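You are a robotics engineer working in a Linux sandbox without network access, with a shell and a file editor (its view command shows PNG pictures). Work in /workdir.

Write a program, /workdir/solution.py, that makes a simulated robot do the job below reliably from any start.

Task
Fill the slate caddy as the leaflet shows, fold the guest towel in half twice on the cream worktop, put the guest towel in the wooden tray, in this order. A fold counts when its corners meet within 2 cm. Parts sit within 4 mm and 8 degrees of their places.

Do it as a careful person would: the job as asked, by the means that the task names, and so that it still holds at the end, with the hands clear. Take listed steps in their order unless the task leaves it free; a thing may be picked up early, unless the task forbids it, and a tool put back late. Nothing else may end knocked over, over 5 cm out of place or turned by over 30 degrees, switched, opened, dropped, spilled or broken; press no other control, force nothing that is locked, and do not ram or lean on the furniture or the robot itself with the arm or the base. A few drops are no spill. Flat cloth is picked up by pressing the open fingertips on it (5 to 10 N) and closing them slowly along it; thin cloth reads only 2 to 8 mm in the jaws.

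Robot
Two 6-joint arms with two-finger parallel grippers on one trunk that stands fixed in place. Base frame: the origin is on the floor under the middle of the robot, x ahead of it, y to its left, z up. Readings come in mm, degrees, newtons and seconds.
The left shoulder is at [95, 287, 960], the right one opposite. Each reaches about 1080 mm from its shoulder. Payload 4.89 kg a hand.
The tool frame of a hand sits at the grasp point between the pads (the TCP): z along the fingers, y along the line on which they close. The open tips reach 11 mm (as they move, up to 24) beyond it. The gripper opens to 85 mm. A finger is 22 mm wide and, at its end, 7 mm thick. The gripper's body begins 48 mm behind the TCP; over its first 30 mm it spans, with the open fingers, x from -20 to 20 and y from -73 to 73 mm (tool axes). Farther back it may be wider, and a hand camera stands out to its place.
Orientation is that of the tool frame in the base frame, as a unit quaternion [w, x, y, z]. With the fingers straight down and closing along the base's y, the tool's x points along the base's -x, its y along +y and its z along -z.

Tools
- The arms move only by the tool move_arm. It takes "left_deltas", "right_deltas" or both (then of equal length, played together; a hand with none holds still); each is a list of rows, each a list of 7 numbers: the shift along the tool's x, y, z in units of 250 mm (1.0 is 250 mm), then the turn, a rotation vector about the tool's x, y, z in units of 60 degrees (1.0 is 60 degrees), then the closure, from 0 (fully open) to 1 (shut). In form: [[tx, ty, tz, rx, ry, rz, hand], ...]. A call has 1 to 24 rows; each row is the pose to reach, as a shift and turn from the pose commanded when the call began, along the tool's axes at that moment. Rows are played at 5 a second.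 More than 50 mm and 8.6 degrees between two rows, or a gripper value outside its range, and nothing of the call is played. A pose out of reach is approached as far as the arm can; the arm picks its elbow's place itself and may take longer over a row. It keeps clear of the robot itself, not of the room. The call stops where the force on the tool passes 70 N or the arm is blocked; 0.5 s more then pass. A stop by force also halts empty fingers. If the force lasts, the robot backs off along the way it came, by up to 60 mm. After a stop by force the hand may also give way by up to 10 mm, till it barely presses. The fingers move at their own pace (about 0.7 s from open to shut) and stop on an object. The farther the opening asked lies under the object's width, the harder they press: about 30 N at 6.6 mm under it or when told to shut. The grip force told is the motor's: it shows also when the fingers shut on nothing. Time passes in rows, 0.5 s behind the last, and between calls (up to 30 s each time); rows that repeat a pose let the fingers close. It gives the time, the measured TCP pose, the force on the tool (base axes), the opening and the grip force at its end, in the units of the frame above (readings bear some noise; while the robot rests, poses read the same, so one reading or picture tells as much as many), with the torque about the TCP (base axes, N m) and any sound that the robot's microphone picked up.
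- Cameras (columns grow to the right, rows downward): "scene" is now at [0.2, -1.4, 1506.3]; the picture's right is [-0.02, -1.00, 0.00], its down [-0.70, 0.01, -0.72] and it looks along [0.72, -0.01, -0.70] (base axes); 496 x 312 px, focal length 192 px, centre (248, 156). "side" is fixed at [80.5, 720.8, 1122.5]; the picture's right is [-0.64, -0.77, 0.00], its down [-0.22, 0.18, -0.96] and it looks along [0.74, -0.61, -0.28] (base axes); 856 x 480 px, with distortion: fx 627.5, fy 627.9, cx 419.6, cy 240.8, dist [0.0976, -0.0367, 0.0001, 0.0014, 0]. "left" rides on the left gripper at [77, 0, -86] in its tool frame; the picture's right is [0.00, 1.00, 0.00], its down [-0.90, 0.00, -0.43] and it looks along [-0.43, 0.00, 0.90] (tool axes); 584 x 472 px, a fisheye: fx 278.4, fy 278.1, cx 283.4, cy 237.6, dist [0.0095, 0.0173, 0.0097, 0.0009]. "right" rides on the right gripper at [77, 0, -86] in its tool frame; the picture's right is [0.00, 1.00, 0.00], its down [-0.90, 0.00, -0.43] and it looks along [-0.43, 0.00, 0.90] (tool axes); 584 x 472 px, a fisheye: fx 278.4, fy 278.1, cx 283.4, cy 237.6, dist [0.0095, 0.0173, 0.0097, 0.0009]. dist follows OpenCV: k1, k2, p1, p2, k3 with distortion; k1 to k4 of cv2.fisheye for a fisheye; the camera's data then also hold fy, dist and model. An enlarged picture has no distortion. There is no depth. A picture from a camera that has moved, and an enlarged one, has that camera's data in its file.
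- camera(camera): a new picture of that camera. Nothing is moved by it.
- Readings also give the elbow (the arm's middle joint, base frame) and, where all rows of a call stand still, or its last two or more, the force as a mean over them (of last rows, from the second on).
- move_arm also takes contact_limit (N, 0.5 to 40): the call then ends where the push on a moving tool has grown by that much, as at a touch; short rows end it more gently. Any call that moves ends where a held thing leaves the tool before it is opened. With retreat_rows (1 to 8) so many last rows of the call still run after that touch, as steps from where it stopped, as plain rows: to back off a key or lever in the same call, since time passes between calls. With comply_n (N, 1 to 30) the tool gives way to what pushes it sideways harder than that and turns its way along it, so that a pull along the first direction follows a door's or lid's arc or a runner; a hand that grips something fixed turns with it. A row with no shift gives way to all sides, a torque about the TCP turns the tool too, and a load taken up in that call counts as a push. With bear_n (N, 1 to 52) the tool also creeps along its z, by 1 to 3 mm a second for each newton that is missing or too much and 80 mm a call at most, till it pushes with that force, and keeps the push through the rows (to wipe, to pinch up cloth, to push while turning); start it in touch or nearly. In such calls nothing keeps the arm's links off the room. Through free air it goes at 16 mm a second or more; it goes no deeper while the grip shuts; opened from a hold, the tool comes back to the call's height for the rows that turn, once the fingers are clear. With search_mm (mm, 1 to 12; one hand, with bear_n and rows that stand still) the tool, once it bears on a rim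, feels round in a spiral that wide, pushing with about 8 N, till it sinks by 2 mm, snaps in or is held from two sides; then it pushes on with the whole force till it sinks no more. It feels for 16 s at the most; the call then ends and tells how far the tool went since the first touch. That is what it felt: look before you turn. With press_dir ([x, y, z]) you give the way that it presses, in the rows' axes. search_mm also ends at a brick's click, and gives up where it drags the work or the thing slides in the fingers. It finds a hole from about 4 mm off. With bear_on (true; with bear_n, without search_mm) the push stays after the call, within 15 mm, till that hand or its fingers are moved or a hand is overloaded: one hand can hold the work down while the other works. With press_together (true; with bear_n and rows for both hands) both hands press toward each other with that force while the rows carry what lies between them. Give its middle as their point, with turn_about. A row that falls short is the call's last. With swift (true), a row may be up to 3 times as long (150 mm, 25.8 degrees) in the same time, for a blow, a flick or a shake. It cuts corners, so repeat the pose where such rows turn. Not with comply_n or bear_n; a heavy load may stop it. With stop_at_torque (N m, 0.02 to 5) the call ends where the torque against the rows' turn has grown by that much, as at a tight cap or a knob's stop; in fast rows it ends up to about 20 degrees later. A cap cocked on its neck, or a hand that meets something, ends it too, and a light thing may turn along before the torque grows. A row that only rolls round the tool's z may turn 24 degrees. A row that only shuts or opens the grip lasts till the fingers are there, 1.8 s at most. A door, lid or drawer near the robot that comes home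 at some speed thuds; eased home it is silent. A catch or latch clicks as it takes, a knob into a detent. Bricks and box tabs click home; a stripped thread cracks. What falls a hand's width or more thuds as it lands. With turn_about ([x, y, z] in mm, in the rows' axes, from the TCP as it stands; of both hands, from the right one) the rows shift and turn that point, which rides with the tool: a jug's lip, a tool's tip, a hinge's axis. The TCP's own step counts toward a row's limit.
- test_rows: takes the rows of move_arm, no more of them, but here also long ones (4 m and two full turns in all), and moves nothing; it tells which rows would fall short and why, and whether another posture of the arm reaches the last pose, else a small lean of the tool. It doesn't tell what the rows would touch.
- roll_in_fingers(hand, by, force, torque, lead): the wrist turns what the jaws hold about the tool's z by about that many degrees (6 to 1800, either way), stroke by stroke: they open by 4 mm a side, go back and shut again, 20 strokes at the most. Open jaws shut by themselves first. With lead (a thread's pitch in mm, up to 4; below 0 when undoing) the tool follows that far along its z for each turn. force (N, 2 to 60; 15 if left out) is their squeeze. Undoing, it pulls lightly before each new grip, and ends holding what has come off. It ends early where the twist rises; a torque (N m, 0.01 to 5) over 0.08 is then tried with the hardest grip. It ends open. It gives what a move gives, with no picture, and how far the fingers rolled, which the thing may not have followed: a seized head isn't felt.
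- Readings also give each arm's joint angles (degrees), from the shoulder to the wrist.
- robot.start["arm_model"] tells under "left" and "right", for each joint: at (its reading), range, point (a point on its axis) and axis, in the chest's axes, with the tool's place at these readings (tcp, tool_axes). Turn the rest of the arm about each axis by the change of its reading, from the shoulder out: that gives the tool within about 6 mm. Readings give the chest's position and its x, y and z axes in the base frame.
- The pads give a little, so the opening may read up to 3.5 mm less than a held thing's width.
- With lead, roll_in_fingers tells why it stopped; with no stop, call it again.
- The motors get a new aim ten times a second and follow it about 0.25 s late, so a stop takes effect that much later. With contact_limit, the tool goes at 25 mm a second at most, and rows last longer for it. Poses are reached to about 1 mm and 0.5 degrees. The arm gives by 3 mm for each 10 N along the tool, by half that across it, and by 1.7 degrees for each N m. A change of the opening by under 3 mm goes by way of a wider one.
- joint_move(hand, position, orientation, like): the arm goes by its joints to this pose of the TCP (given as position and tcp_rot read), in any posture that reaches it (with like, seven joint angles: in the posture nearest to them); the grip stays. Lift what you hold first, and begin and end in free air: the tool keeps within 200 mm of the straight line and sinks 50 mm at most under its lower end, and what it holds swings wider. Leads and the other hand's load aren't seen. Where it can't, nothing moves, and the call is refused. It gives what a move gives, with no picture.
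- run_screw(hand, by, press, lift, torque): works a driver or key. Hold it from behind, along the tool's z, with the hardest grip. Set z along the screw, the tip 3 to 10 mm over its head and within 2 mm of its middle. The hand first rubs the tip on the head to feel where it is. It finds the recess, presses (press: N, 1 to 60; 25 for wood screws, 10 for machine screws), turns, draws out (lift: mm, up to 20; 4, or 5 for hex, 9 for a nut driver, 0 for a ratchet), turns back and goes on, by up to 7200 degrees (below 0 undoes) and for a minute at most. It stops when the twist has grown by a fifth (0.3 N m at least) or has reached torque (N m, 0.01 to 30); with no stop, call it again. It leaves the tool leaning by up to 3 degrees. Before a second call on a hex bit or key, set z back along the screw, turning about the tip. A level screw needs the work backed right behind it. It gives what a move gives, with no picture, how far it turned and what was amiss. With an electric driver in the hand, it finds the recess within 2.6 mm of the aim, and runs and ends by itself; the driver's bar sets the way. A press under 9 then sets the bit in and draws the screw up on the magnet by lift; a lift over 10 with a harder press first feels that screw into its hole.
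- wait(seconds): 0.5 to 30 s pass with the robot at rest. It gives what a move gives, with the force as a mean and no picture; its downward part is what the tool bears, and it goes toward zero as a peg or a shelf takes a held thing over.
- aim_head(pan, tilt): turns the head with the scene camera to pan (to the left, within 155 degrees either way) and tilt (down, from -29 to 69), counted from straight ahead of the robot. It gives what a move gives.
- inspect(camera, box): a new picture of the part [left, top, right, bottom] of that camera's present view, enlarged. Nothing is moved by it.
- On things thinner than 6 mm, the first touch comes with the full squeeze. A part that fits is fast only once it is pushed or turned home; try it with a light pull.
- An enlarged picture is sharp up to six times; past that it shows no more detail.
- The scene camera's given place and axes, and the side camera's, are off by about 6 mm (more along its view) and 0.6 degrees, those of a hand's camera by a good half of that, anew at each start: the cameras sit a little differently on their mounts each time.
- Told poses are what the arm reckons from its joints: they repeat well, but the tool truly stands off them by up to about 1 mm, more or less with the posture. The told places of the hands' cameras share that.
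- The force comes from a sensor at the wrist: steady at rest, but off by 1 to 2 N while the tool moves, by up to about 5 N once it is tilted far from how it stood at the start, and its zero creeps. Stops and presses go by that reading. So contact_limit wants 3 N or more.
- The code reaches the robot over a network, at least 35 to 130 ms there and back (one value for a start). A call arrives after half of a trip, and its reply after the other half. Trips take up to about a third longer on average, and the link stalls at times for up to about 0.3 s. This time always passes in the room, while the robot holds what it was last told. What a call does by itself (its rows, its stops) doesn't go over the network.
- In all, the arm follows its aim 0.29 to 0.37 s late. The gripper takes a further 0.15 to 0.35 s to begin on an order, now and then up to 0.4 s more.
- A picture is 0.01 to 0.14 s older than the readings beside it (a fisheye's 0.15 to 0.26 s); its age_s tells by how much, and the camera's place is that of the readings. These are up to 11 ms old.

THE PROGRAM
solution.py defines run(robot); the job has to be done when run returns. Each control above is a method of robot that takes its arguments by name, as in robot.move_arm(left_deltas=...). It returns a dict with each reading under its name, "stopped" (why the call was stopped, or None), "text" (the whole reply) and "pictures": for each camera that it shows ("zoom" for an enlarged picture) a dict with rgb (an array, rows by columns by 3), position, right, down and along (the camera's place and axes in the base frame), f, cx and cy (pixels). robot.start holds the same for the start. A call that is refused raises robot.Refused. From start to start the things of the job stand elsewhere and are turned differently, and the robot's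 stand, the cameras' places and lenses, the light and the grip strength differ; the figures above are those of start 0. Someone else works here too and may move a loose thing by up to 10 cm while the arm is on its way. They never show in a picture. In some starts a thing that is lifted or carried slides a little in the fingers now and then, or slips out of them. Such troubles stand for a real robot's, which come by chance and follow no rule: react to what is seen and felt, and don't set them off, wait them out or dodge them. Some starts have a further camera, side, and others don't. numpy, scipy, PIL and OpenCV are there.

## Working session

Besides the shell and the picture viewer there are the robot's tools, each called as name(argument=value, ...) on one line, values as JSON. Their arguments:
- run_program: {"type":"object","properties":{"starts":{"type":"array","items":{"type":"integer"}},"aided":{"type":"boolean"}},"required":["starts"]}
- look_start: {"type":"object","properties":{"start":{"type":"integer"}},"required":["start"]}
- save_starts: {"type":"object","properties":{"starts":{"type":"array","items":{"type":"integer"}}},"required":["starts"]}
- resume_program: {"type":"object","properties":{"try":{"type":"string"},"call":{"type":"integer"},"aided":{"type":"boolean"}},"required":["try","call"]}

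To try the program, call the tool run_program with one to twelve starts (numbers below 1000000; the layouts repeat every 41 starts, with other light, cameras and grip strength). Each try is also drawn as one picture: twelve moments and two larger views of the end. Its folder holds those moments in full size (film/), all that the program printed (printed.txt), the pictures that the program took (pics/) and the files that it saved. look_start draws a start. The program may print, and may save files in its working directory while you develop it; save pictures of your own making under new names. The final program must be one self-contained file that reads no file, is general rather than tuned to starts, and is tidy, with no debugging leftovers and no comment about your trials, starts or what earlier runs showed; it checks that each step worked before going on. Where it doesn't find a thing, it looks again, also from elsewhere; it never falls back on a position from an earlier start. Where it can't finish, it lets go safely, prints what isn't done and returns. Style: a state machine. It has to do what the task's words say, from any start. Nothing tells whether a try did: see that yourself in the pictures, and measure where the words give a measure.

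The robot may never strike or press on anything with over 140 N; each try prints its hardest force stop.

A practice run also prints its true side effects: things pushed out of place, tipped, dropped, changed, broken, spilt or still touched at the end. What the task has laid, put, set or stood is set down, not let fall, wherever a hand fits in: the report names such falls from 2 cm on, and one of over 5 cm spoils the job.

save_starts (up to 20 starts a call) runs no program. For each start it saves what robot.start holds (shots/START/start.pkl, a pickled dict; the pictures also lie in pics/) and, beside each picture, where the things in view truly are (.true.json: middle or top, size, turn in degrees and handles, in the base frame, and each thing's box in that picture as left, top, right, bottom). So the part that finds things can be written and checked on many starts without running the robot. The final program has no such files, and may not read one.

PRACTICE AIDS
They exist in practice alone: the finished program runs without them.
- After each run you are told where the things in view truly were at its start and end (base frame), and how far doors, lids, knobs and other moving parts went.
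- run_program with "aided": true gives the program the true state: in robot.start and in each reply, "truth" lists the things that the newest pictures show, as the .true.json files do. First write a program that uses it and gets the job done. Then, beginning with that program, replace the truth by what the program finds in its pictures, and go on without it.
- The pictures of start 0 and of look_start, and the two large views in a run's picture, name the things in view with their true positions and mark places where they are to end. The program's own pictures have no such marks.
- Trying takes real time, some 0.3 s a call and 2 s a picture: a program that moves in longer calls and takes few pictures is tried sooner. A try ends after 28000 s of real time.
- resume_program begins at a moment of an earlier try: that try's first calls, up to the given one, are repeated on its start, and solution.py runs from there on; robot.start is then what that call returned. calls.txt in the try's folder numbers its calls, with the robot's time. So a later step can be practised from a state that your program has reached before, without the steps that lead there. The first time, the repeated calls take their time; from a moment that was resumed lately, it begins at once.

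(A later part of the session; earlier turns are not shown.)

```bash
cd /workdir; cat dev/x_log.py dev/r_caddy.py dev/mk.sh dev/vv.py dev/mont.py dev/odd.sh; echo ------; cat dev/x_dev.py dev/x_fold.py dev/e7.py dev/e12.py dev/e14.py dev/v_scan.py
```

```text
import time, pickle, builtins, traceback
_LOG=open('log.txt','a')
def _f(v):
    if isinstance(v,(float,np.floating)): return f'{v:.2f}' if abs(v)<10 else f'{v:.1f}'
    if isinstance(v,(np.ndarray,list,tuple)): return '['+' '.join(_f(x) for x in v)+']'
    return str(v)
def note(*a): builtins.print(f"[{S.n} {S.r['t']:.0f}s]",*map(_f,a),file=_LOG,flush=True)
TN={'caddy':'slate caddy','tray':'wooden tray','soap':'guest soap'}
class Spy:
    def __init__(s,robot):
        s._r=robot; s.start=robot.start; s.Refused=robot.Refused; s.truth={}; s._note(robot.start); s.n=0; s.t0=time.time(); s.k=0; s.last=None
    def _note(s,r):
        for t in r.get('truth') or []: s.truth[t['name']]=t
        if 'left_position' in r: s.r=r
        return r
    def __getattr__(s,k):
        f=getattr(s._r,k)
        def g(**a):
            r=s._note(f(**a)); s.n+=1
            if r.get('stopped') and 'changed by as much' not in r['stopped']: note('  STOP',r['stopped'][:200])
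            if 'ound' in r.get('text','') and 'sound' in r: note('  SOUND',r.get('sound'))
            return r
        return g
    def err(s,t):
        T=s.truth.get(TN.get(t.name,t.name)) or s.truth.get('mini '+t.name)
        if t.p is None: return 'none'
        if not T: return '@'+_f(t.middle)+('' if t.standing else ' lying')
        return 'e'+_f(t.middle-T['centre']+[0,0,-0.5*(t.size[2]%2 and isinstance(t,Bottle))])+('' if isinstance(t,Bottle) else f" y{wrap(bearing(t.R[:,1])-T['yaw'],180):.1f}")+(f" TILT{T['tilt']}" if T['tilt'] else '')+('' if t.standing else ' lying')
    def keep(s,tag,v,yes=True):
        if not yes: return
        s.k+=1
        d={k:x for k,x in vars(v).items() if k in('rgb','told_origin','told_axes','focal','middle','fisheye','size','area')}
        pickle.dump(dict(tag=tag,view=d,error=v.camera.error,white=v.camera.white,screens=[(x.p,x.radii) for x in v.screens],truth=dict(s.truth),n=s.n,
            aim={h:vars(s.job.arms.measured(h)) for h in HANDS},things={t.name:(t.p,t.R) for t in s.job.things()}),open(f'v{s.k:03d}.pkl','wb'))
    def own(s): return np.array(s.truth['guest towel']['own_corners'])
    def st(s,tag=''):
        r=s.r; note(tag,*[f"{h[0]} {np.round(r[h+'_position']).astype(int).tolist()} F{r[h+'_force']} w{r[h+'_grip_width']}" for h in HANDS])
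    def tw(s,tag=''):
        t=s.truth['guest towel']; note('    towel',tag,np.array(t['own_corners']).astype(int).tolist(),'open',t['lies_open'],'top',t['top_z'])

def run(robot):
    global S
    S=Spy(robot); J=Filling(S); S.job=J
    state=J.survey
    for _ in range(70):
        if not state: break
        if state.__name__ in('take_stock','seek_caddy','stand_part','lost_part','survey'): note('STATE',state.__name__)
        try: state=state()
        except Exception: note('EXC',traceback.format_exc()); break
    note('end',time.time()-S.t0)
#!/bin/bash
# mk.sh runner [extra...]: development build
cd /workdir/dev; cat a_base.py b_view.py c_shapes.py d_find.py f_grip.py g_caddy.py $(ls h_*.py i_*.py 2>/dev/null) x_log.py "$@" > ../solution.py; python3 -m py_compile ../solution.py && wc -l ../solution.py
# helpers to replay views saved by Spy.keep
import sys,time,os; sys.path.insert(0,'/workdir/dev')
from ld import *
_files=['a_base.py','b_view.py','c_shapes.py','d_find.py','f_grip.py','g_caddy.py']+sorted(os.path.basename(f) for f in glob.glob('/workdir/dev/[hi]_*.py'))
NS=load(*_files); NS['note']=lambda *a:None
globals().update(NS)
def mkthing(n):
    return {'dental kit':lambda:Thing('dental kit',(18,30,85),0.5),'soap':lambda:Thing('soap',(24,46,60),1.5),'caddy':Caddy,'tray':Tray,'leaflet':Leaflet}.get(n,lambda:Bottle(n))()
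def loadv(f):
    d=pickle.load(open(f,'rb')); v=View.__new__(View); vars(v).update(d['view']); c=Camera(); c.error=d['error']; c.white=d['white']; v.camera=c
    v.smooth=cv2.GaussianBlur(v.rgb.astype(np.float32),(0,0),0.7); v.screens=[]
    for p,r in d['screens']:
        L=Limbs.__new__(Limbs); L.p,L.radii=p,r; v.screens.append(L)
    T={}
    for n,(p,R) in d['things'].items():
        T[n]=mkthing(n); T[n].p,T[n].R=p,R
    return v,T,d
def draw(V,ths,k=2,others=None,col=(255,0,0)):
    im=cv2.resize(V.rgb,None,fx=k,fy=k,interpolation=cv2.INTER_CUBIC)
    for t in ths:
        if t.p is None: continue
        P=t.world(t.edges(t.own(V.origin))[:,:3]); H=hidden(V,P,t,others or [])
        for u,h in zip(V.project(P),H):
            if abs(u).max()<3000: cv2.circle(im,tuple(np.round(((u+0.5)*k-0.5)*16).astype(int)),12,(0,160,255) if h else col,-1,cv2.LINE_AA,4)
    return im
def dots(im,V,P,k=2,col=(255,0,0),r=3):
    for u in V.project(np.atleast_2d(P)):
        if abs(u).max()<3000: cv2.circle(im,tuple(np.round(((u+0.5)*k-0.5)*16).astype(int)),int(16*r),col,-1,cv2.LINE_AA,4)
    return im
import sys,glob,os
from PIL import Image,ImageDraw
# usage: mont.py dir pattern cols width [first last]
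d,pat,cols,w=sys.argv[1],sys.argv[2],int(sys.argv[3]),int(sys.argv[4])
if d=='last': d=sorted(glob.glob('/workdir/runs/*'),key=os.path.getmtime)[-1]
elif not os.path.isdir(d): d=glob.glob(f'/workdir/runs/{d}*')[0]
fs=sorted(sum([glob.glob(d+'/'+p) for p in pat.split(',')],[]))
if len(sys.argv)>5: fs=fs[int(sys.argv[5]):int(sys.argv[6])]
ims=[Image.open(f).convert('RGB') for f in fs]
ims=[m.resize((w,int(m.height*w/m.width)),Image.LANCZOS) for m in ims]
rows=[ims[i:i+cols] for i in range(0,len(ims),cols)]
H=[max(m.height for m in r) for r in rows]
W=Image.new('RGB',(w*cols,sum(H)));D=ImageDraw.Draw(W);k=0
for i,r in enumerate(rows):
    for j,m in enumerate(r):
        W.paste(m,(j*w,sum(H[:i])));D.text((j*w+3,sum(H[:i])+2),os.path.basename(fs[k])[:-4],fill=(255,0,0));k+=1
W.save('/workdir/out/m.png');print(d,len(fs),W.size)
#!/bin/bash
# unusual lines of a run's logs
for d in /workdir/runs/$1_*; do echo "== $(basename $d) $(tail -1 $d/log.txt) downs $(grep -c ' down ' $d/log.txt)"; grep -E "STATE [tls][aeot][kse][etn]|STATE stand|EXC|Trouble|Error|LOST|touched|STOP|SOUND|via spot|look_around" $d/log.txt | head -${2:-12}; done
------

import time, pickle, json, builtins
_LOG=open('log.txt','a')
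def print(*a,**k):
    builtins.print(*a,file=_LOG,flush=True)
class Spy:
    """Wraps the robot: remembers truth, logs stops."""
    def __init__(s,robot):
        s._r=robot; s.start=robot.start; s.Refused=robot.Refused; s.truth={}; s._note(robot.start); s.cams={}; s.n=0; s.t0=time.time()
    def _note(s,r):
        for t in r.get('truth') or []: s.truth[t['name']]=t
        if 'left_position' in r: s.r=r
        return r
    def __getattr__(s,k):
        f=getattr(s._r,k)
        def g(**a):
            r=s._note(f(**a)); s.n+=1
            if r.get('stopped') and 'changed by as much' not in r['stopped']: print('  STOP',s.n,r['stopped'][:200])
            return r
        return g
    def zoom(s,cam,p,rad):
        if cam not in s.cams or cam in HANDS:
            s.cams[cam]=s.camera(camera=cam)['pictures'][cam]
        c=s.cams[cam]; d=np.array(p)-c['position']; v=np.array([d@c['right'],d@c['down'],d@c['along']])
        if c.get('model')=='fisheye':
            th=np.arctan2(np.hypot(*v[:2]),v[2]); u=v[:2]/np.hypot(*v[:2])*th*c['f']; k=c['f']*rad/np.linalg.norm(v)
        else: u=v[:2]/v[2]*c['f']; k=c['f']*rad/v[2]
        u=u+[c['cx'],c['cy']]; H,W=c['rgb'].shape[:2]
        ky=k if cam in HANDS else k*0.63
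        box=[int(max(0,u[0]-k)),int(max(0,u[1]-ky)),int(min(W,u[0]+k)),int(min(H,u[1]+ky))]
        return s.inspect(camera=cam,box=box)['pictures']['zoom']
    def st(s,tag=''):
        r=s.r
        print(f'[{s.n} {time.time()-s.t0:.0f}s]',tag,'t',r['t'],*[f"{h[0]} {np.round(r[h+'_position']).astype(int).tolist()} F{r[h+'_force']} w{r[h+'_grip_width']}" for h in HANDS])
    def own(s): return np.array(s.truth['guest towel']['own_corners'])
    def tw(s,tag=''):
        t=s.truth['guest towel']; print('    towel',np.array(t['own_corners']).astype(int).tolist(),'open',t['lies_open'],'top',t['top_z'],{k:v for k,v in t.items() if k not in('name','centre','own_corners','lies_open','top_z','corners','box')} or '')
    def snap(s,tag,p,rad=300,cams=('scene','side')):
        for c in cams: s.zoom(c,p,rad)
        s.st(tag); s.tw(tag)
def tr(S,A,hand,poses):
    o,b=A.aim[hand].p,A.aim[hand].R.T
    rows=[[*(b@(p.p-o)/250).tolist(),*(Rotation.from_matrix(b@p.R).as_rotvec(degrees=True)/60).tolist(),0.0] for p in poses]
    r=S.test_rows(**{hand+'_deltas':rows}); return r
def pinch2(A,S,spots,gap=30,press=7,z0=780,rows=4):
    tops={h:P.but(gap=gap).lifted(830) for h,P in spots.items()}
    A.move({h:[t,t.lifted(z0)] for h,t in tops.items()})
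    for h in tops:
        A.move({h:tops[h].lifted(750)},contact_limit=4)
        A.move({h:A.aim[h].but(gap=0)},rows=rows,bear_n=press); S.st('pinch')
        A.move({h:tops[h].lifted(A.aim[h].p[2]+8).but(gap=0)})
    S.st('up'); S.tw()
def epinch(A,S,hand,P,press,rows,tag,z0=785):
    top=P.lifted(max(830,z0+20))
    A.move({hand:[top,top.lifted(z0)]})
    A.move({hand:top.lifted(745)},contact_limit=4); S.st(tag+' touch')
    opt={}
    if np.linalg.norm(P.lean)>1: opt['press_dir']=(A.aim[hand].R.T@-UP).tolist()
    A.move({hand:A.aim[hand].but(gap=0)},rows=rows,bear_n=press,**opt); S.st(tag+' pinch')
    return top.but(gap=0,p=A.aim[hand].p)
def pinch_both(A,S,spots,press=10,rows=5):
    tops={h:P.lifted(840) for h,P in spots.items()}
    A.move({h:[t,t.lifted(780)] for h,t in tops.items()})
    A.move({h:t.lifted(772) for h,t in tops.items()})
    A.move({h:A.aim[h] for h in tops},rows=5,bear_n=press); S.st('bear')
    A.move({h:A.aim[h].but(gap=0) for h in tops},rows=rows,bear_n=press); S.st('pinch')
    return {h:t.but(gap=0,p=A.aim[h].p) for h,t in tops.items()}
def pinch(A,S,hand,xy,closing,gap=40,press=7,z0=785,yaw=None):
    if yaw is None: yaw=unwound(hand,xy,bearing(closing)-90,180)
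    top=within_reach(hand,Pose(at(xy,860),yaw,gap=gap))
    A.move({hand:[top,top.lifted(z0)]})
    A.move({hand:top.lifted(750)},contact_limit=4)
    A.move({hand:A.aim[hand].but(gap=0)},rows=3,bear_n=press); S.st('pinch')
    A.move({hand:A.aim[hand].moved(UP*30)}); S.st('up')
def stretch(A,S,maxd,step=8,F=2.0):
    while True:
        l,r=A.aim['left'],A.aim['right']; d=unit(l.p-r.p)
        f=(A.force('right')-A.force('left'))@d/2
        if f>F or dist(l.p,r.p)>maxd: break
        A.move({'left':l.moved(d*step),'right':r.moved(-d*step)},hold=2)
    S.st(f'stretched {dist(l.p,r.p):.0f} {f:.1f}')
DATA=[]
def rec(S,A,tag,holder,free,p):
    pics={'scene':S.zoom('scene',p+UP*20,330)}; c1=S.own()
    pics['hand']=S.zoom(free,p-UP*30,230); c2=S.own()
    DATA.append(dict(tag=tag,pics=pics,own=(c1,c2),holder=holder,aim={h:vars(A.aim[h]) for h in HANDS}))
    pickle.dump(DATA,open('scan.pkl','wb')); S.st(tag); S.tw()
def neighbour(A,S,holder,free,k,H,scan):
    s=-INWARD[free]; hd=-65*s
    V=Pose(at(H.p[:2]-heading(hd)*210,1075),hd,heading(hd)*68); print(reachable(free,V))
    A.move({free:V}); A.wait(1); mid=H.p-UP*220
    y0=H.yaw
    for dy in scan:
        A.move({holder:H.but(yaw=y0+dy)},rows=7); A.wait(1); rec(S,A,f'scan {dy}',holder,free,mid)
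    S.camera(camera='scene')
    for extra in (0,45,-45):
        a=bearing(S.own()[k]-H.p)
        yaw=unwound(holder,H.p,A.aim[holder].yaw+hd+180-a+extra)
        A.move({holder:H.but(yaw=yaw)},rows=12); A.wait(2); rec(S,A,'turned',holder,free,mid)
        c=S.own()[k]
        G=Pose(c+UP*12,hd,heading(hd)*72,gap=60); z=G.R[:,2]; G=G.moved(-z*4)
        A.move({free:[G.moved(-z*80),G]},step=30)
        A.move({free:G.but(gap=0)}); S.snap('airgrasp',c,150,('scene',))
        if A.width(free)>1.5: return
        A.move({free:[G,V]})
    raise Trouble('miss')
def run(robot):
    S=Spy(robot); A=Arms(S)
    A.move({'left':Pose([500,450,1100]),'right':Pose([550,-350,1100])})
    S.camera(camera='scene')
    tray=S.truth['towel tray']['top']; X=tray[0]-165; Y=tray[1]+95+190
    C=S.own(); m=np.array(S.truth['guest towel']['centre'])
    d=unit((m-C[2])[:2])
    pinch(A,S,'right',C[2][:2]+d*14,across(d),gap=50,z0=800)
    H=within_reach('right',Pose([X+60,Y-60,1270],0,gap=0))
    A.move({'right':[Pose([X+130,Y-30,1000],0,gap=0),H.but(yaw=-80)]})
    neighbour(A,S,'right','left',1,H,(-80,-40,0,40,80))
    yr=A.aim['right'].yaw
    def both(x,z,w): return {'left':within_reach('left',Pose([x,Y+w,z],-90,gap=0)),'right':within_reach('right',Pose([x,Y-w,z],yr,gap=0))}
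    A.move(both(X+60,1190,95),step=25); S.snap('hanging flat',[X+60,Y,1000],380,('scene',))
    H=Pose([X+60,max(Y+60,-40),1270],-90,gap=0); H=within_reach('left',H)
    A.move({'left':H,'right':Pose(H.p+[0,-130,-150],yr,(0,40),gap=0)},step=25)
    A.move({'right':A.aim['right'].but(gap=60)}); A.move({'right':A.aim['right'].moved([0,-80,40])})
    neighbour(A,S,'left','right',2,H,(-60,-30,0,30,60))
    yr=90
    A.move(both(X+60,1190,110),step=25)
    stretch(A,S,320,5,1.5)
    S.snap('hanging flat',[X+60,Y,1000],380,('scene',))
    w=dist(A.aim['left'].p,A.aim['right'].p)/2-2
    def way(pts,**k): 
        L=[both(*p,w) for p in pts]; A.move({h:[q[h] for q in L] for h in HANDS},**k)
    way([(X,1190)]); A.wait(1)
    way([(X+10,1160),(X+90,1135),(X+150,1100),(X+260,985)],step=22); S.snap('half',[X+130,Y,850],330,('scene',))
    C=S.own(); xe=(C[0][0]+C[3][0])/2; Y=(C[0][1]+C[3][1])/2
    way([(X+240,960),(X+150,890),(xe+55,820),(xe+20,783)],step=22); S.snap('down',[X+130,Y,780],330,('side',))
    A.move({h:A.aim[h].but(gap=40) for h in HANDS})
    A.move({h:[A.aim[h].moved([-20,0,40]),Pose([X-50,Y-INWARD[h]*300,950],0)] for h in HANDS})
    S.snap('released',[X+130,Y,760],280,('scene',))
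def run(robot):
    S=Spy(robot); A=Arms(S); X=605; near,far='right','left'
    S.camera(camera='scene'); C=S.own(); S.tw()
    x=C[:,0].mean(); y=C[:,1].mean()
    P=Pose([x+100,y,830],0,gap=85)
    A.move({far:[P,P.lifted(768)],near:Pose([X-90,y-150,850],45,(60,0),gap=40)})
    A.move({far:P.lifted(745)},contact_limit=5); S.st('touch')
    for i in range(2):
        A.move({far:A.aim[far].moved([X-24-x,0,0])},step=12,bear_n=6); S.camera(camera='scene'); x=S.own()[:,0].mean(); S.st('slid'); S.tw()
        if x<X-21: break
    A.move({far:[A.aim[far].lifted(850),Pose([x+140,y+120,850],0,gap=44)]})
    mid=[x+50,y,780]
    S.camera(camera='scene'); S.tw(); C=S.own(); x=C[:,0].mean(); y=C[0][1]
    F=within_reach(far,Pose([x+186,y-15,770],0,(0,-3),gap=44)); N=Pose([X-28,y-14,743],90,(90,0),gap=44)
    print(reachable(near,N),clearance(F,N))
    A.move({near:[N.moved([-60,0,0]),N]})
    N=N.but(gap=0); A.move({near:N}); S.snap('clamp',N.p,100,('side',))
    F=epinch(A,S,far,F,10,5,'far',790)
    S.snap('pinched',mid,220,('side','scene')); C=S.own(); yr=C[3][1]
    def arc(angles):
        out={near:[],far:[]}
        for a in np.radians(angles):
            ye=yr+14; r=(N.p[1]-ye)/2
            out[near].append(N.but(p=[N.p[0],ye+r+r*np.cos(a),743+100*np.sin(a)+20*a/np.pi],yaw=90-np.degrees(a)))
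            ye=yr+32; r=(F.p[1]-ye)/2
            out[far].append(F.but(p=[F.p[0],ye+r+r*np.cos(a),775+85*np.sin(a)+25*a/np.pi],lean=(0,0)))
        return out
    A.move(arc([20,45,70,90]),step=20); S.snap('top',mid,220,('side',))
    A.move(arc([110,135,160,180]),step=20); S.snap('down',mid,220,('side','scene')); S.camera(camera=near)
    A.move({far:A.aim[far].but(gap=36)})
    A.move({far:[A.aim[far].moved([0,-20,10]),A.aim[far].moved([0,-35,60]),A.aim[far].moved([0,-35,140]),Pose([700,400,980],0)]},step=25)
    A.move({near:A.aim[near].but(gap=22)}); S.snap('open',mid,220,('side',))
    A.move({near:A.aim[near].moved([-60,0,0])},step=20)
    S.snap('away',mid,220,('side','scene'))
def run(robot):
    S=Spy(robot); A=Arms(S); X=605; h='right'; tray=np.array([770,-235.])
    S.camera(camera='scene'); C=S.own(); S.tw()
    y=C[:,1].mean()+20
    N=Pose([X-50,y+130,728],-90,(90,0),gap=0)
    xe=571
    N=Pose([xe-3,y,750],-90,(90,0),gap=60)
    A.move({h:[N.moved([-50,0,0]),N]})
    N=N.but(gap=0); A.move({h:N}); S.snap('clamp',N.p,130,('side',))
    mid=[X+100,y,850]
    def q(x,yy,z,l): return N.but(p=[x,yy,z],lean=(l,0))
    A.move({h:[q(xe,y,780,80),q(xe+25,y,850,60)]},step=20); S.snap('lift',mid,220,('side',))
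    A.move({h:[q(xe+90,y,920,35),q(xe+140,y,990,20)]},step=20); S.snap('hang',mid,250,('side','scene'))
    ty=tray[1]-46; mid=[tray[0],ty,820]
    A.move({h:q(tray[0]+110,ty,990,20)},step=25); A.wait(0.5)
    A.move({h:[q(tray[0]+90,ty,950,22),q(tray[0]+20,ty,900,30),q(tray[0]-45,ty,845,45)]},step=15); S.snap('half',mid,220,('scene',))
    A.move({h:[q(tray[0]-85,ty,800,52),q(tray[0]-103,ty,778,52)]},step=15); S.snap('down',mid,220,('scene',))
    A.move({h:A.aim[h].but(gap=28)}); S.snap('open',mid,220,('scene',))
    P=A.aim[h]; z=P.R[:,2]
    A.move({h:[P.moved(-z*50),Pose([500,-450,1000],0)]},step=25)
    S.snap('away',[tray[0],ty,760],200,('side','scene'))
import pickle,sys,numpy as np,cv2
def proj(c,P):
    d=np.atleast_2d(P)-c['position']; v=np.stack([d@c['right'],d@c['down'],d@c['along']],1)
    return v[:,:2]/v[:,2:]*c['f']+[c['cx'],c['cy']]
rows=[]
for s in sys.argv[2:]:
    D=pickle.load(open(f'/workdir/runs/011_start{s}/scan.pkl','rb'))
    row=[]
    for d in D:
        if d['tag']=='turned' : continue
        k=sys.argv[1]; c=d['pics'][k]; im=c['rgb'].copy(); own=d['own'][k=='hand']
        u=proj(c,own)
        for i,q in enumerate(u): cv2.circle(im,tuple(q.astype(int).tolist()),5,[(255,0,0),(0,255,0),(255,255,0),(255,0,255)][i],1,cv2.LINE_AA)
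        x=int(np.clip(u[:,0].mean(),95,im.shape[1]-95))
        im=im[:,x-95:x+95] if k=='scene' else cv2.resize(im[::-1,::-1][:,max(0,im.shape[1]-x-150):][:,:300],(190,370))
        row.append(im)
    row+= [row[0]*0]*(10-len(row))
    rows.append(np.hstack(row))
cv2.imwrite('/workdir/out/m.png',np.vstack(rows)[...,::-1])
```

```bash
cd /workdir; python3 dev/v_scan.py scene 3 16 23; cp out/m.png out/m1.png; python3 dev/v_scan.py hand 3 16 23; cp out/m.png out/m2.png; cat shots/0/pics/000_scene.true.json 2>/dev/null | head -c 3000 || ls shots/0 shots/0/pics
```

```text
{"time_s": 0.0, "things": [{"name": "slate caddy", "centre": [807.0, 306.0, 753.0], "size": [60.0, 270.0, 26.0], "yaw": -85.0, "tilt": 0, "foot_top_z": [740.0, 766.0], "box": [184, 138, 200, 174]}, {"name": "mini shampoo", "centre": [830.0, 526.0, 780.0], "size": [28.0, 28.0, 81.0], "yaw": 172.0, "tilt": 0, "foot_top_z": [740.0, 821.0], "box": [149, 142, 158, 155]}, {"name": "mini conditioner", "centre": [709.0, 460.0, 780.0], "size": [28.0, 28.0, 81.0], "yaw": 136.0, "tilt": 0, "foot_top_z": [740.0, 821.0], "box": [154, 157, 163, 171]}, {"name": "mini lotion", "centre": [757.0, 576.0, 780.0], "size": [28.0, 28.0, 81.0], "yaw": -74.0, "tilt": 0, "foot_top_z": [740.0, 821.0], "box": [135, 151, 145, 165]}, {"name": "mini shower gel", "centre": [936.0, 408.0, 780.0], "size": [28.0, 28.0, 81.0], "yaw": 3.0, "tilt": 0, "foot_top_z": [740.0, 821.0], "box": [175, 131, 183, 143]}, {"name": "guest soap", "centre": [857.0, 432.0, 770.0], "size": [46.0, 24.0, 60.0], "yaw": -27.0, "tilt": 0, "foot_top_z": [740.0, 800.0], "box": [166, 140, 177, 153]}, {"name": "dental kit", "centre": [928.0, 143.0, 782.0], "size": [30.0, 18.0, 85.0], "yaw": -108.0, "tilt": 0, "foot_top_z": [740.0, 825.0], "box": [218, 130, 225, 143]},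 {"name": "guest towel", "centre": [853.0, -72.0, 762.0], "corners": [[931.0, -187.0, 743.0], [818.0, 44.0, 750.0], [789.0, 23.0, 756.0], [831.0, -202.0, 752.0]], "top_z": 807.0, "own_corners": [[858.0, 17.0, 743.0], [818.0, -114.0, 743.0], [831.0, -202.0, 752.0], [909.0, -4.0, 744.0]], "lies_open": 0.25, "box": [237, 138, 278, 158]}, {"name": "cream worktop", "top": [1005.0, 0.0, 740.0], "size": [1420.0, 700.0], "yaw": -90.0}, {"name": "towel tray", "top": [820.0, -335.0, 746.0], "size": [178.0, 258.0], "yaw": -90.0}]}
```

View /workdir/start0/pics/000_scene.png

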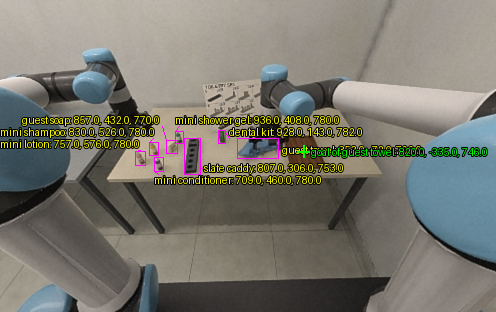

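View /workdir/out/m1.png

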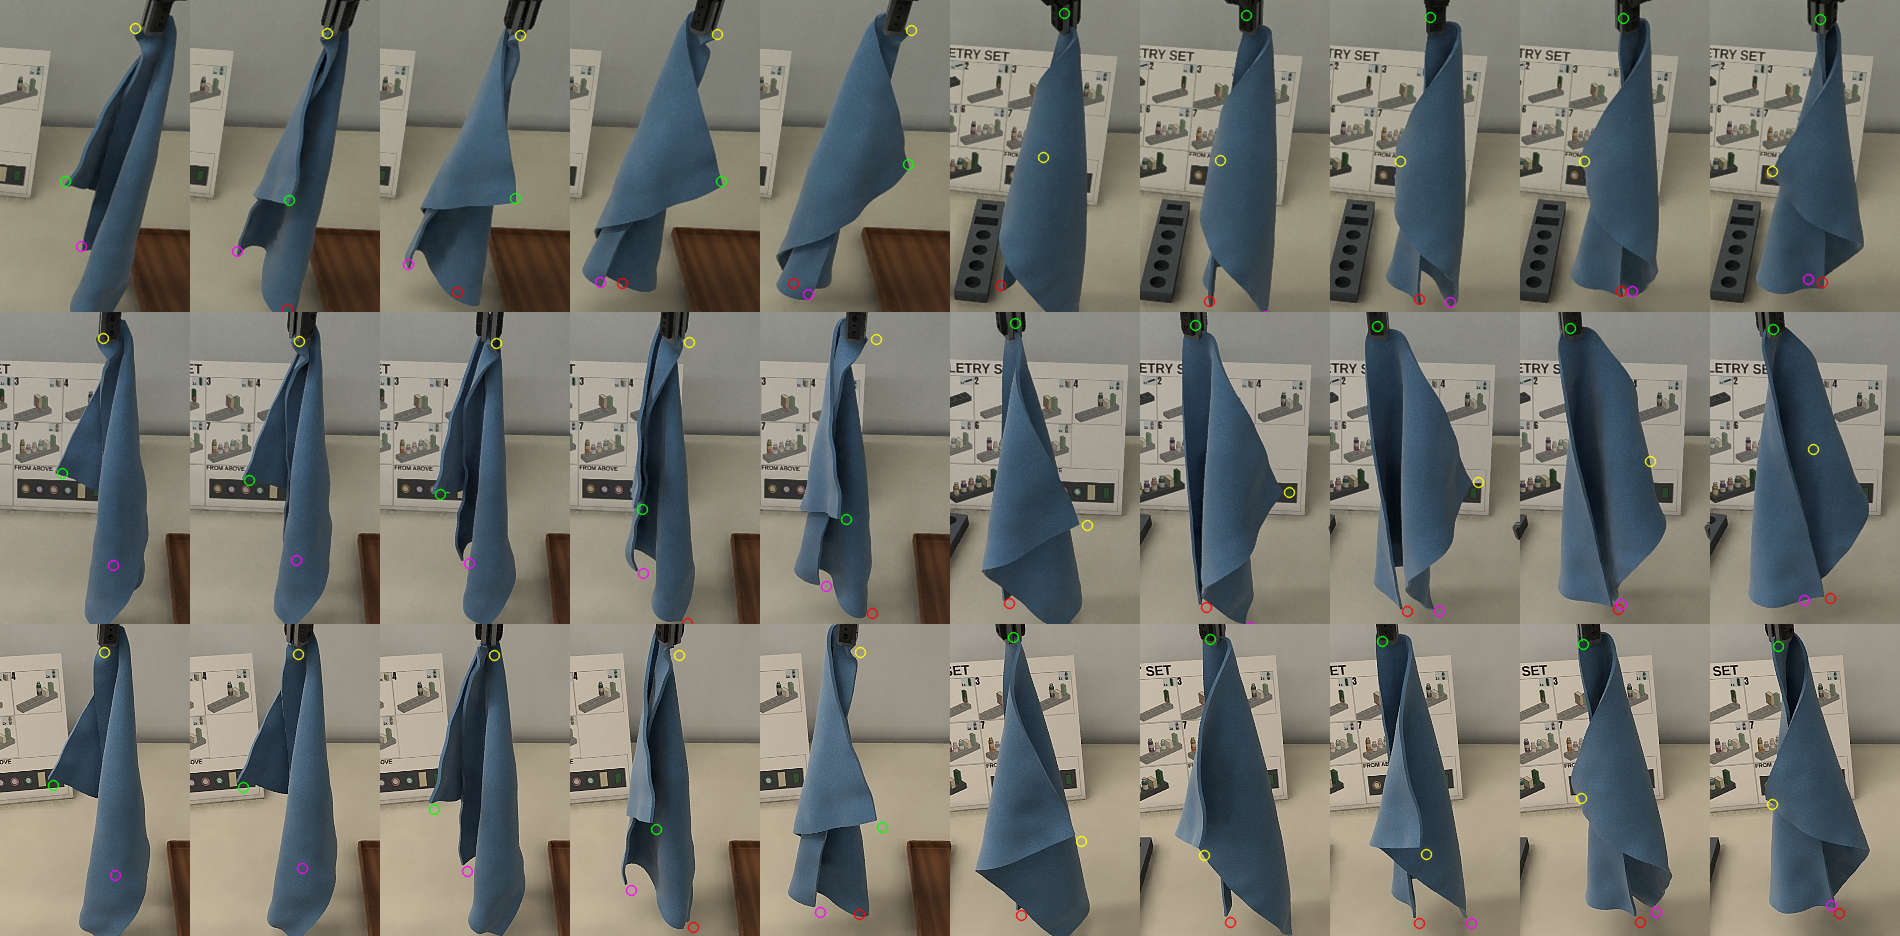

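View /workdir/out/m2.png

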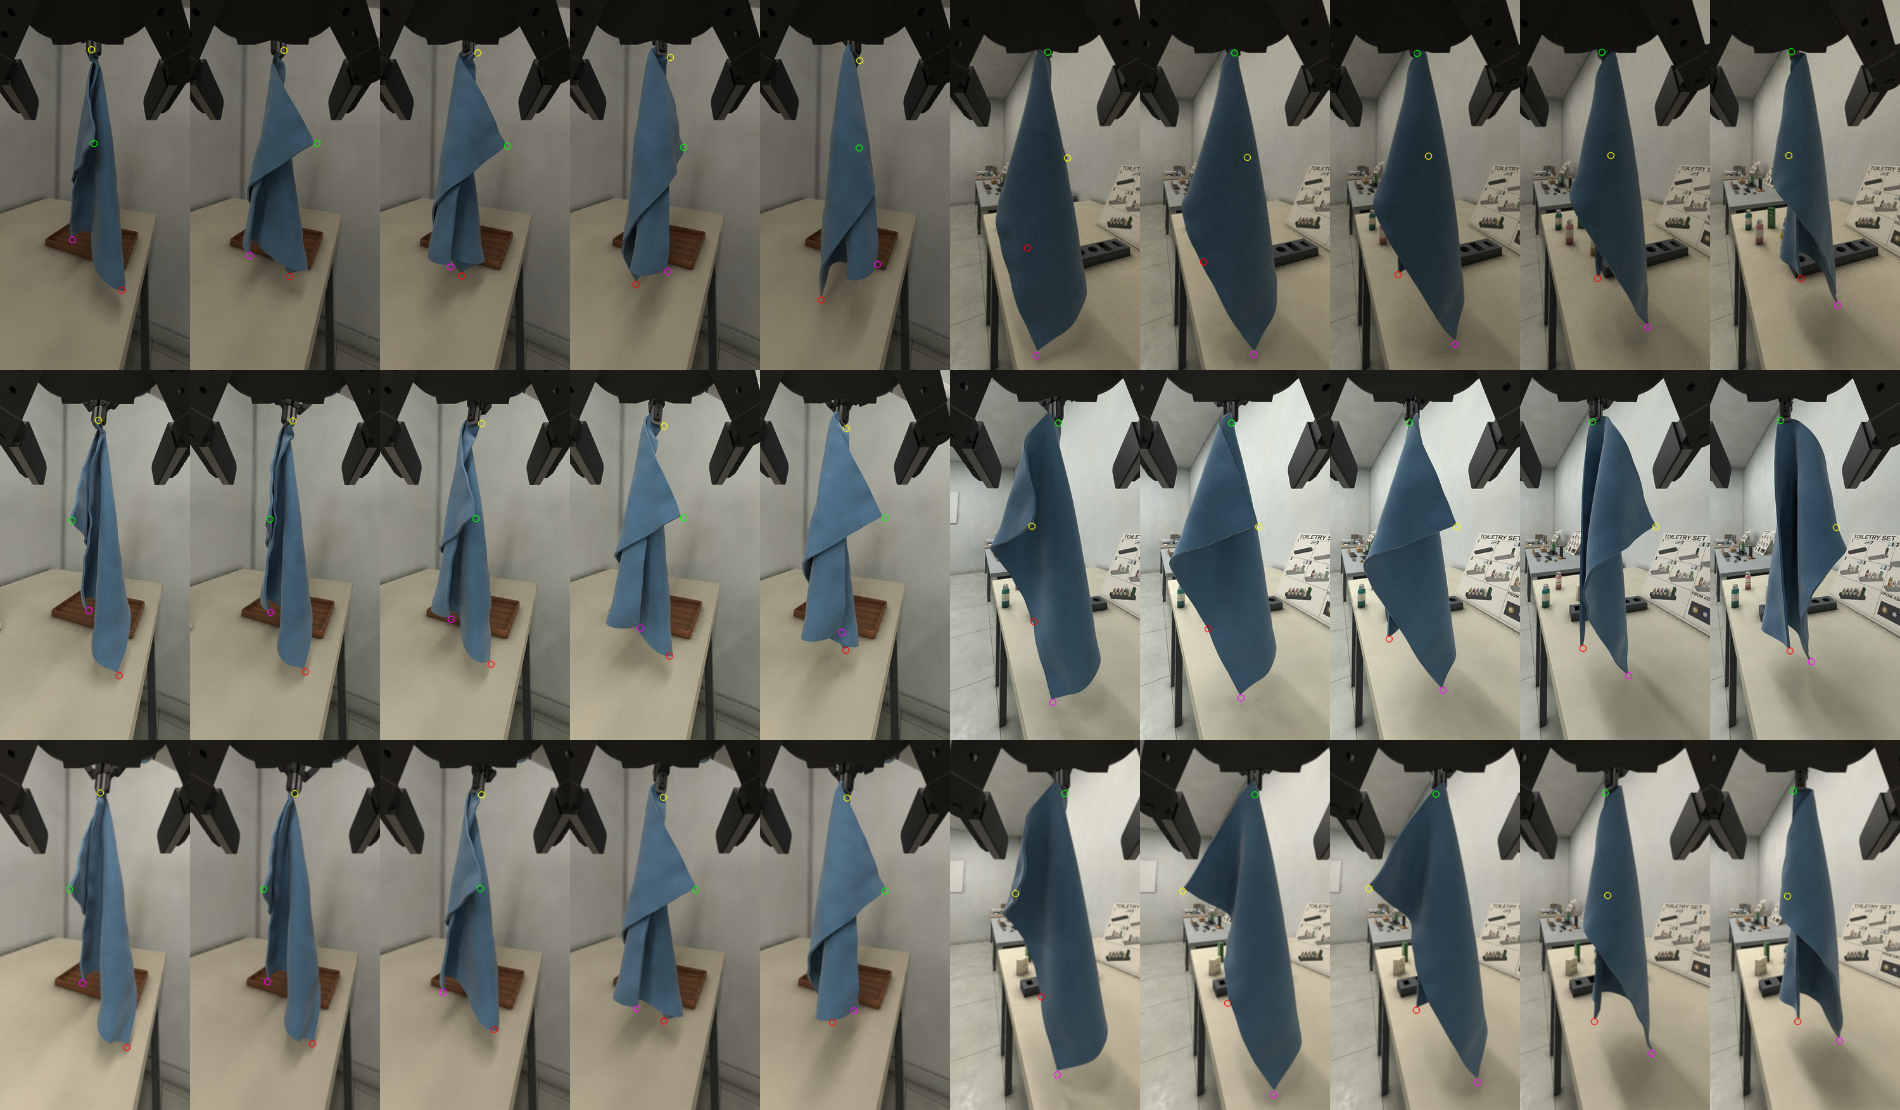

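```bash
cd /workdir; ls runs/020_start16/pics runs/022_start16/pics; python3 dev/mont.py 020_start16 'pics/*zoom*.png' 3 620; cp out/m.png out/m1.png; python3 dev/mont.py 022_start16 'pics/*zoom*.png' 3 620; cp out/m.png out/m2.png; cat runs/020_start16/log.txt | tail -30; cat runs/022_start16/log.txt | tail -20
```

```text
runs/020_start16/pics:
121_zoom.json
121_zoom.png
122_scene.json
122_scene.png
127_scene.json
127_scene.png
129_scene.json
129_scene.png
131_scene.json
131_scene.png
134_side.json
134_side.png
135_zoom.json
135_zoom.png
140_zoom.json
140_zoom.png
141_scene.json
141_scene.png
142_zoom.json
142_zoom.png
144_zoom.json
144_zoom.png
146_zoom.json
146_zoom.png
147_zoom.json
147_zoom.png
149_right.json
149_right.png
155_zoom.json
155_zoom.png
157_zoom.json
157_zoom.png
158_zoom.json
158_zoom.png

runs/022_start16/pics:
161_zoom.json
161_zoom.png
162_scene.json
162_scene.png
165_side.json
165_side.png
166_zoom.json
166_zoom.png
168_zoom.json
168_zoom.png
170_zoom.json
170_zoom.png
171_scene.json
171_scene.png
172_zoom.json
172_zoom.png
176_zoom.json
176_zoom.png
179_zoom.json
179_zoom.png
181_zoom.json
181_zoom.png
183_zoom.json
183_zoom.png
184_zoom.json
184_zoom.png
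/workdir/runs/020_start16 10 (1860, 1560)
/workdir/runs/022_start16 10 (1860, 1560)
    towel [[621, 196, 743], [630, 198, 750], [629, -75, 752], [625, -79, 743]] open 0.52 top 761.0 
[3 10s] touch t 119.8 l [727, 60, 759] F[0.3, 0.7, 3.2] w85.1 r [515, -90, 850] F[2.7, 2.4, 0.9] w39.6
[5 18s] slid t 121.3 l [682, 60, 759] F[2.4, 0.3, 4.8] w85.1 r [515, -90, 850] F[2.2, 2.1, 0.7] w39.6
    towel [[580, 197, 737], [588, 199, 751], [587, -75, 752], [583, -79, 739]] open 0.52 top 762.0 
[7 22s] slid t 122.3 l [679, 60, 758] F[2.7, 0.5, 6.2] w85.1 r [515, -90, 850] F[2.2, 2.6, 0.6] w39.6
    towel [[580, 197, 733], [585, 199, 750], [584, -75, 752], [581, -79, 736]] open 0.52 top 762.0 
    towel [[579, 197, 732], [585, 199, 750], [583, -75, 751], [581, -79, 735]] open 0.52 top 762.0 
True 97.74499589644958
  STOP 11 stopped in row 1 (right hand): the force on the tool passed its limit at 70 N (the readings are from after the stop); the commanded pose is now the measured one
[13 38s] clamp t 128.7 l [721, 179, 847] F[-0.3, 0.3, 0.5] w44.5 r [571, 184, 742] F[3.4, 1.3, 9.4] w4.9
    towel [[579, 197, 741], [584, 199, 743], [583, -75, 751], [581, -79, 735]] open 0.52 top 762.0 
[15 52s] far touch t 132.0 l [768, 182, 768] F[-0.3, 0.6, 2.8] w44.5 r [571, 184, 743] F[4.6, 1.3, 5.0] w4.3
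[16 76s] far pinch t 136.0 l [767, 181, 770] F[-7.8, -0.9, 13.0] w5.9 r [571, 184, 743] F[6.1, 1.3, 4.4] w4.3
[19 79s] pinched t 136.0 l [767, 181, 770] F[-7.8, -0.9, 13.0] w5.9 r [571, 184, 743] F[6.1, 1.3, 4.4] w4.3
    towel [[579, 198, 742], [584, 199, 744], [590, -72, 752], [586, -77, 742]] open 0.49 top 766.0 
[21 101s] top t 139.7 l [767, 68, 867] F[-3.0, 1.2, 0.3] w5.6 r [578, 59, 852] F[5.7, 2.2, 1.2] w4.3
    towel [[585, 60, 868], [591, 58, 866], [590, -69, 752], [586, -74, 742]] open 0.29 top 869.0 
[24 122s] down t 143.2 l [767, -45, 799] F[-3.3, 0.8, 1.4] w5.6 r [577, -62, 762] F[6.7, 2.8, 3.3] w4.3
    towel [[585, -80, 764], [590, -74, 762], [590, -69, 744], [587, -74, 739]] open 0.23 top 789.0 
[30 175s] open t 153.2 l [699, 400, 981] F[-0.3, -0.2, 0.1] w85.1 r [576, -62, 763] F[2.6, 1.9, 4.8] w22.3
    towel [[577, -80, 764], [582, -75, 759], [590, -69, 741], [587, -73, 737]] open 0.28 top 780.0 
[33 182s] away t 154.6 l [699, 400, 981] F[-0.7, 0.0, 0.4] w85.1 r [517, -62, 763] F[3.4, 2.3, 1.6] w22.3
    towel [[574, -80, 755], [579, -76, 750], [587, -69, 748], [583, -73, 741]] open 0.28 top 777.0 
    towel [[574, -80, 755], [579, -76, 750], [587, -69, 748], [583, -73, 741]] open 0.28 top 777.0 
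[5 11s] clamp t 157.6 l [699, 400, 981] F[-0.2, 0.5, 0.6] w85.1 r [568, -54, 750] F[3.5, 2.3, 2.2] w7.9
    towel [[573, -78, 753], [580, -77, 750], [587, -69, 750], [584, -73, 747]] open 0.28 top 777.0 
[7 23s] lift t 159.7 l [699, 400, 981] F[-0.1, 0.8, 0.2] w85.1 r [595, -55, 850] F[2.9, 2.6, 0.3] w7.6
    towel [[600, -79, 849], [606, -78, 843], [612, -69, 839], [606, -74, 840]] open 0.23 top 850.0 
[11 43s] hang t 162.5 l [699, 400, 981] F[0.3, 0.7, 0.7] w85.1 r [711, -55, 990] F[1.0, 1.3, -0.4] w7.2
    towel [[715, -78, 984], [717, -78, 973], [718, -69, 968], [713, -73, 977]] open 0.1 top 984.0 
[15 83s] half t 170.5 l [699, 400, 981] F[-0.3, 0.8, 0.7] w85.1 r [725, -281, 845] F[2.5, 2.4, 0.6] w7.2
    towel [[732, -306, 840], [739, -303, 830], [741, -295, 828], [732, -300, 834]] open 0.22 top 841.0 
[17 96s] down t 172.7 l [699, 400, 981] F[-0.2, 0.7, 0.9] w85.1 r [667, -281, 779] F[2.8, 3.0, 2.1] w7.2
    towel [[674, -305, 773], [683, -302, 766], [686, -295, 764], [676, -300, 769]] open 0.25 top 803.0 
[19 105s] open t 174.2 l [699, 400, 981] F[-0.2, 1.0, 0.7] w85.1 r [667, -281, 778] F[2.4, 2.9, 0.9] w28.1
    towel [[676, -307, 770], [679, -303, 764], [682, -295, 759], [670, -299, 761]] open 0.26 top 803.0 
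[22 115s] away t 178.2 l [699, 400, 981] F[0.2, 1.0, 0.9] w85.1 r [499, -450, 1000] F[0.3, 0.4, -0.5] w85.1
    towel [[676, -308, 763], [679, -305, 758], [677, -295, 755], [662, -298, 749]] open 0.26 top 802.0 
```

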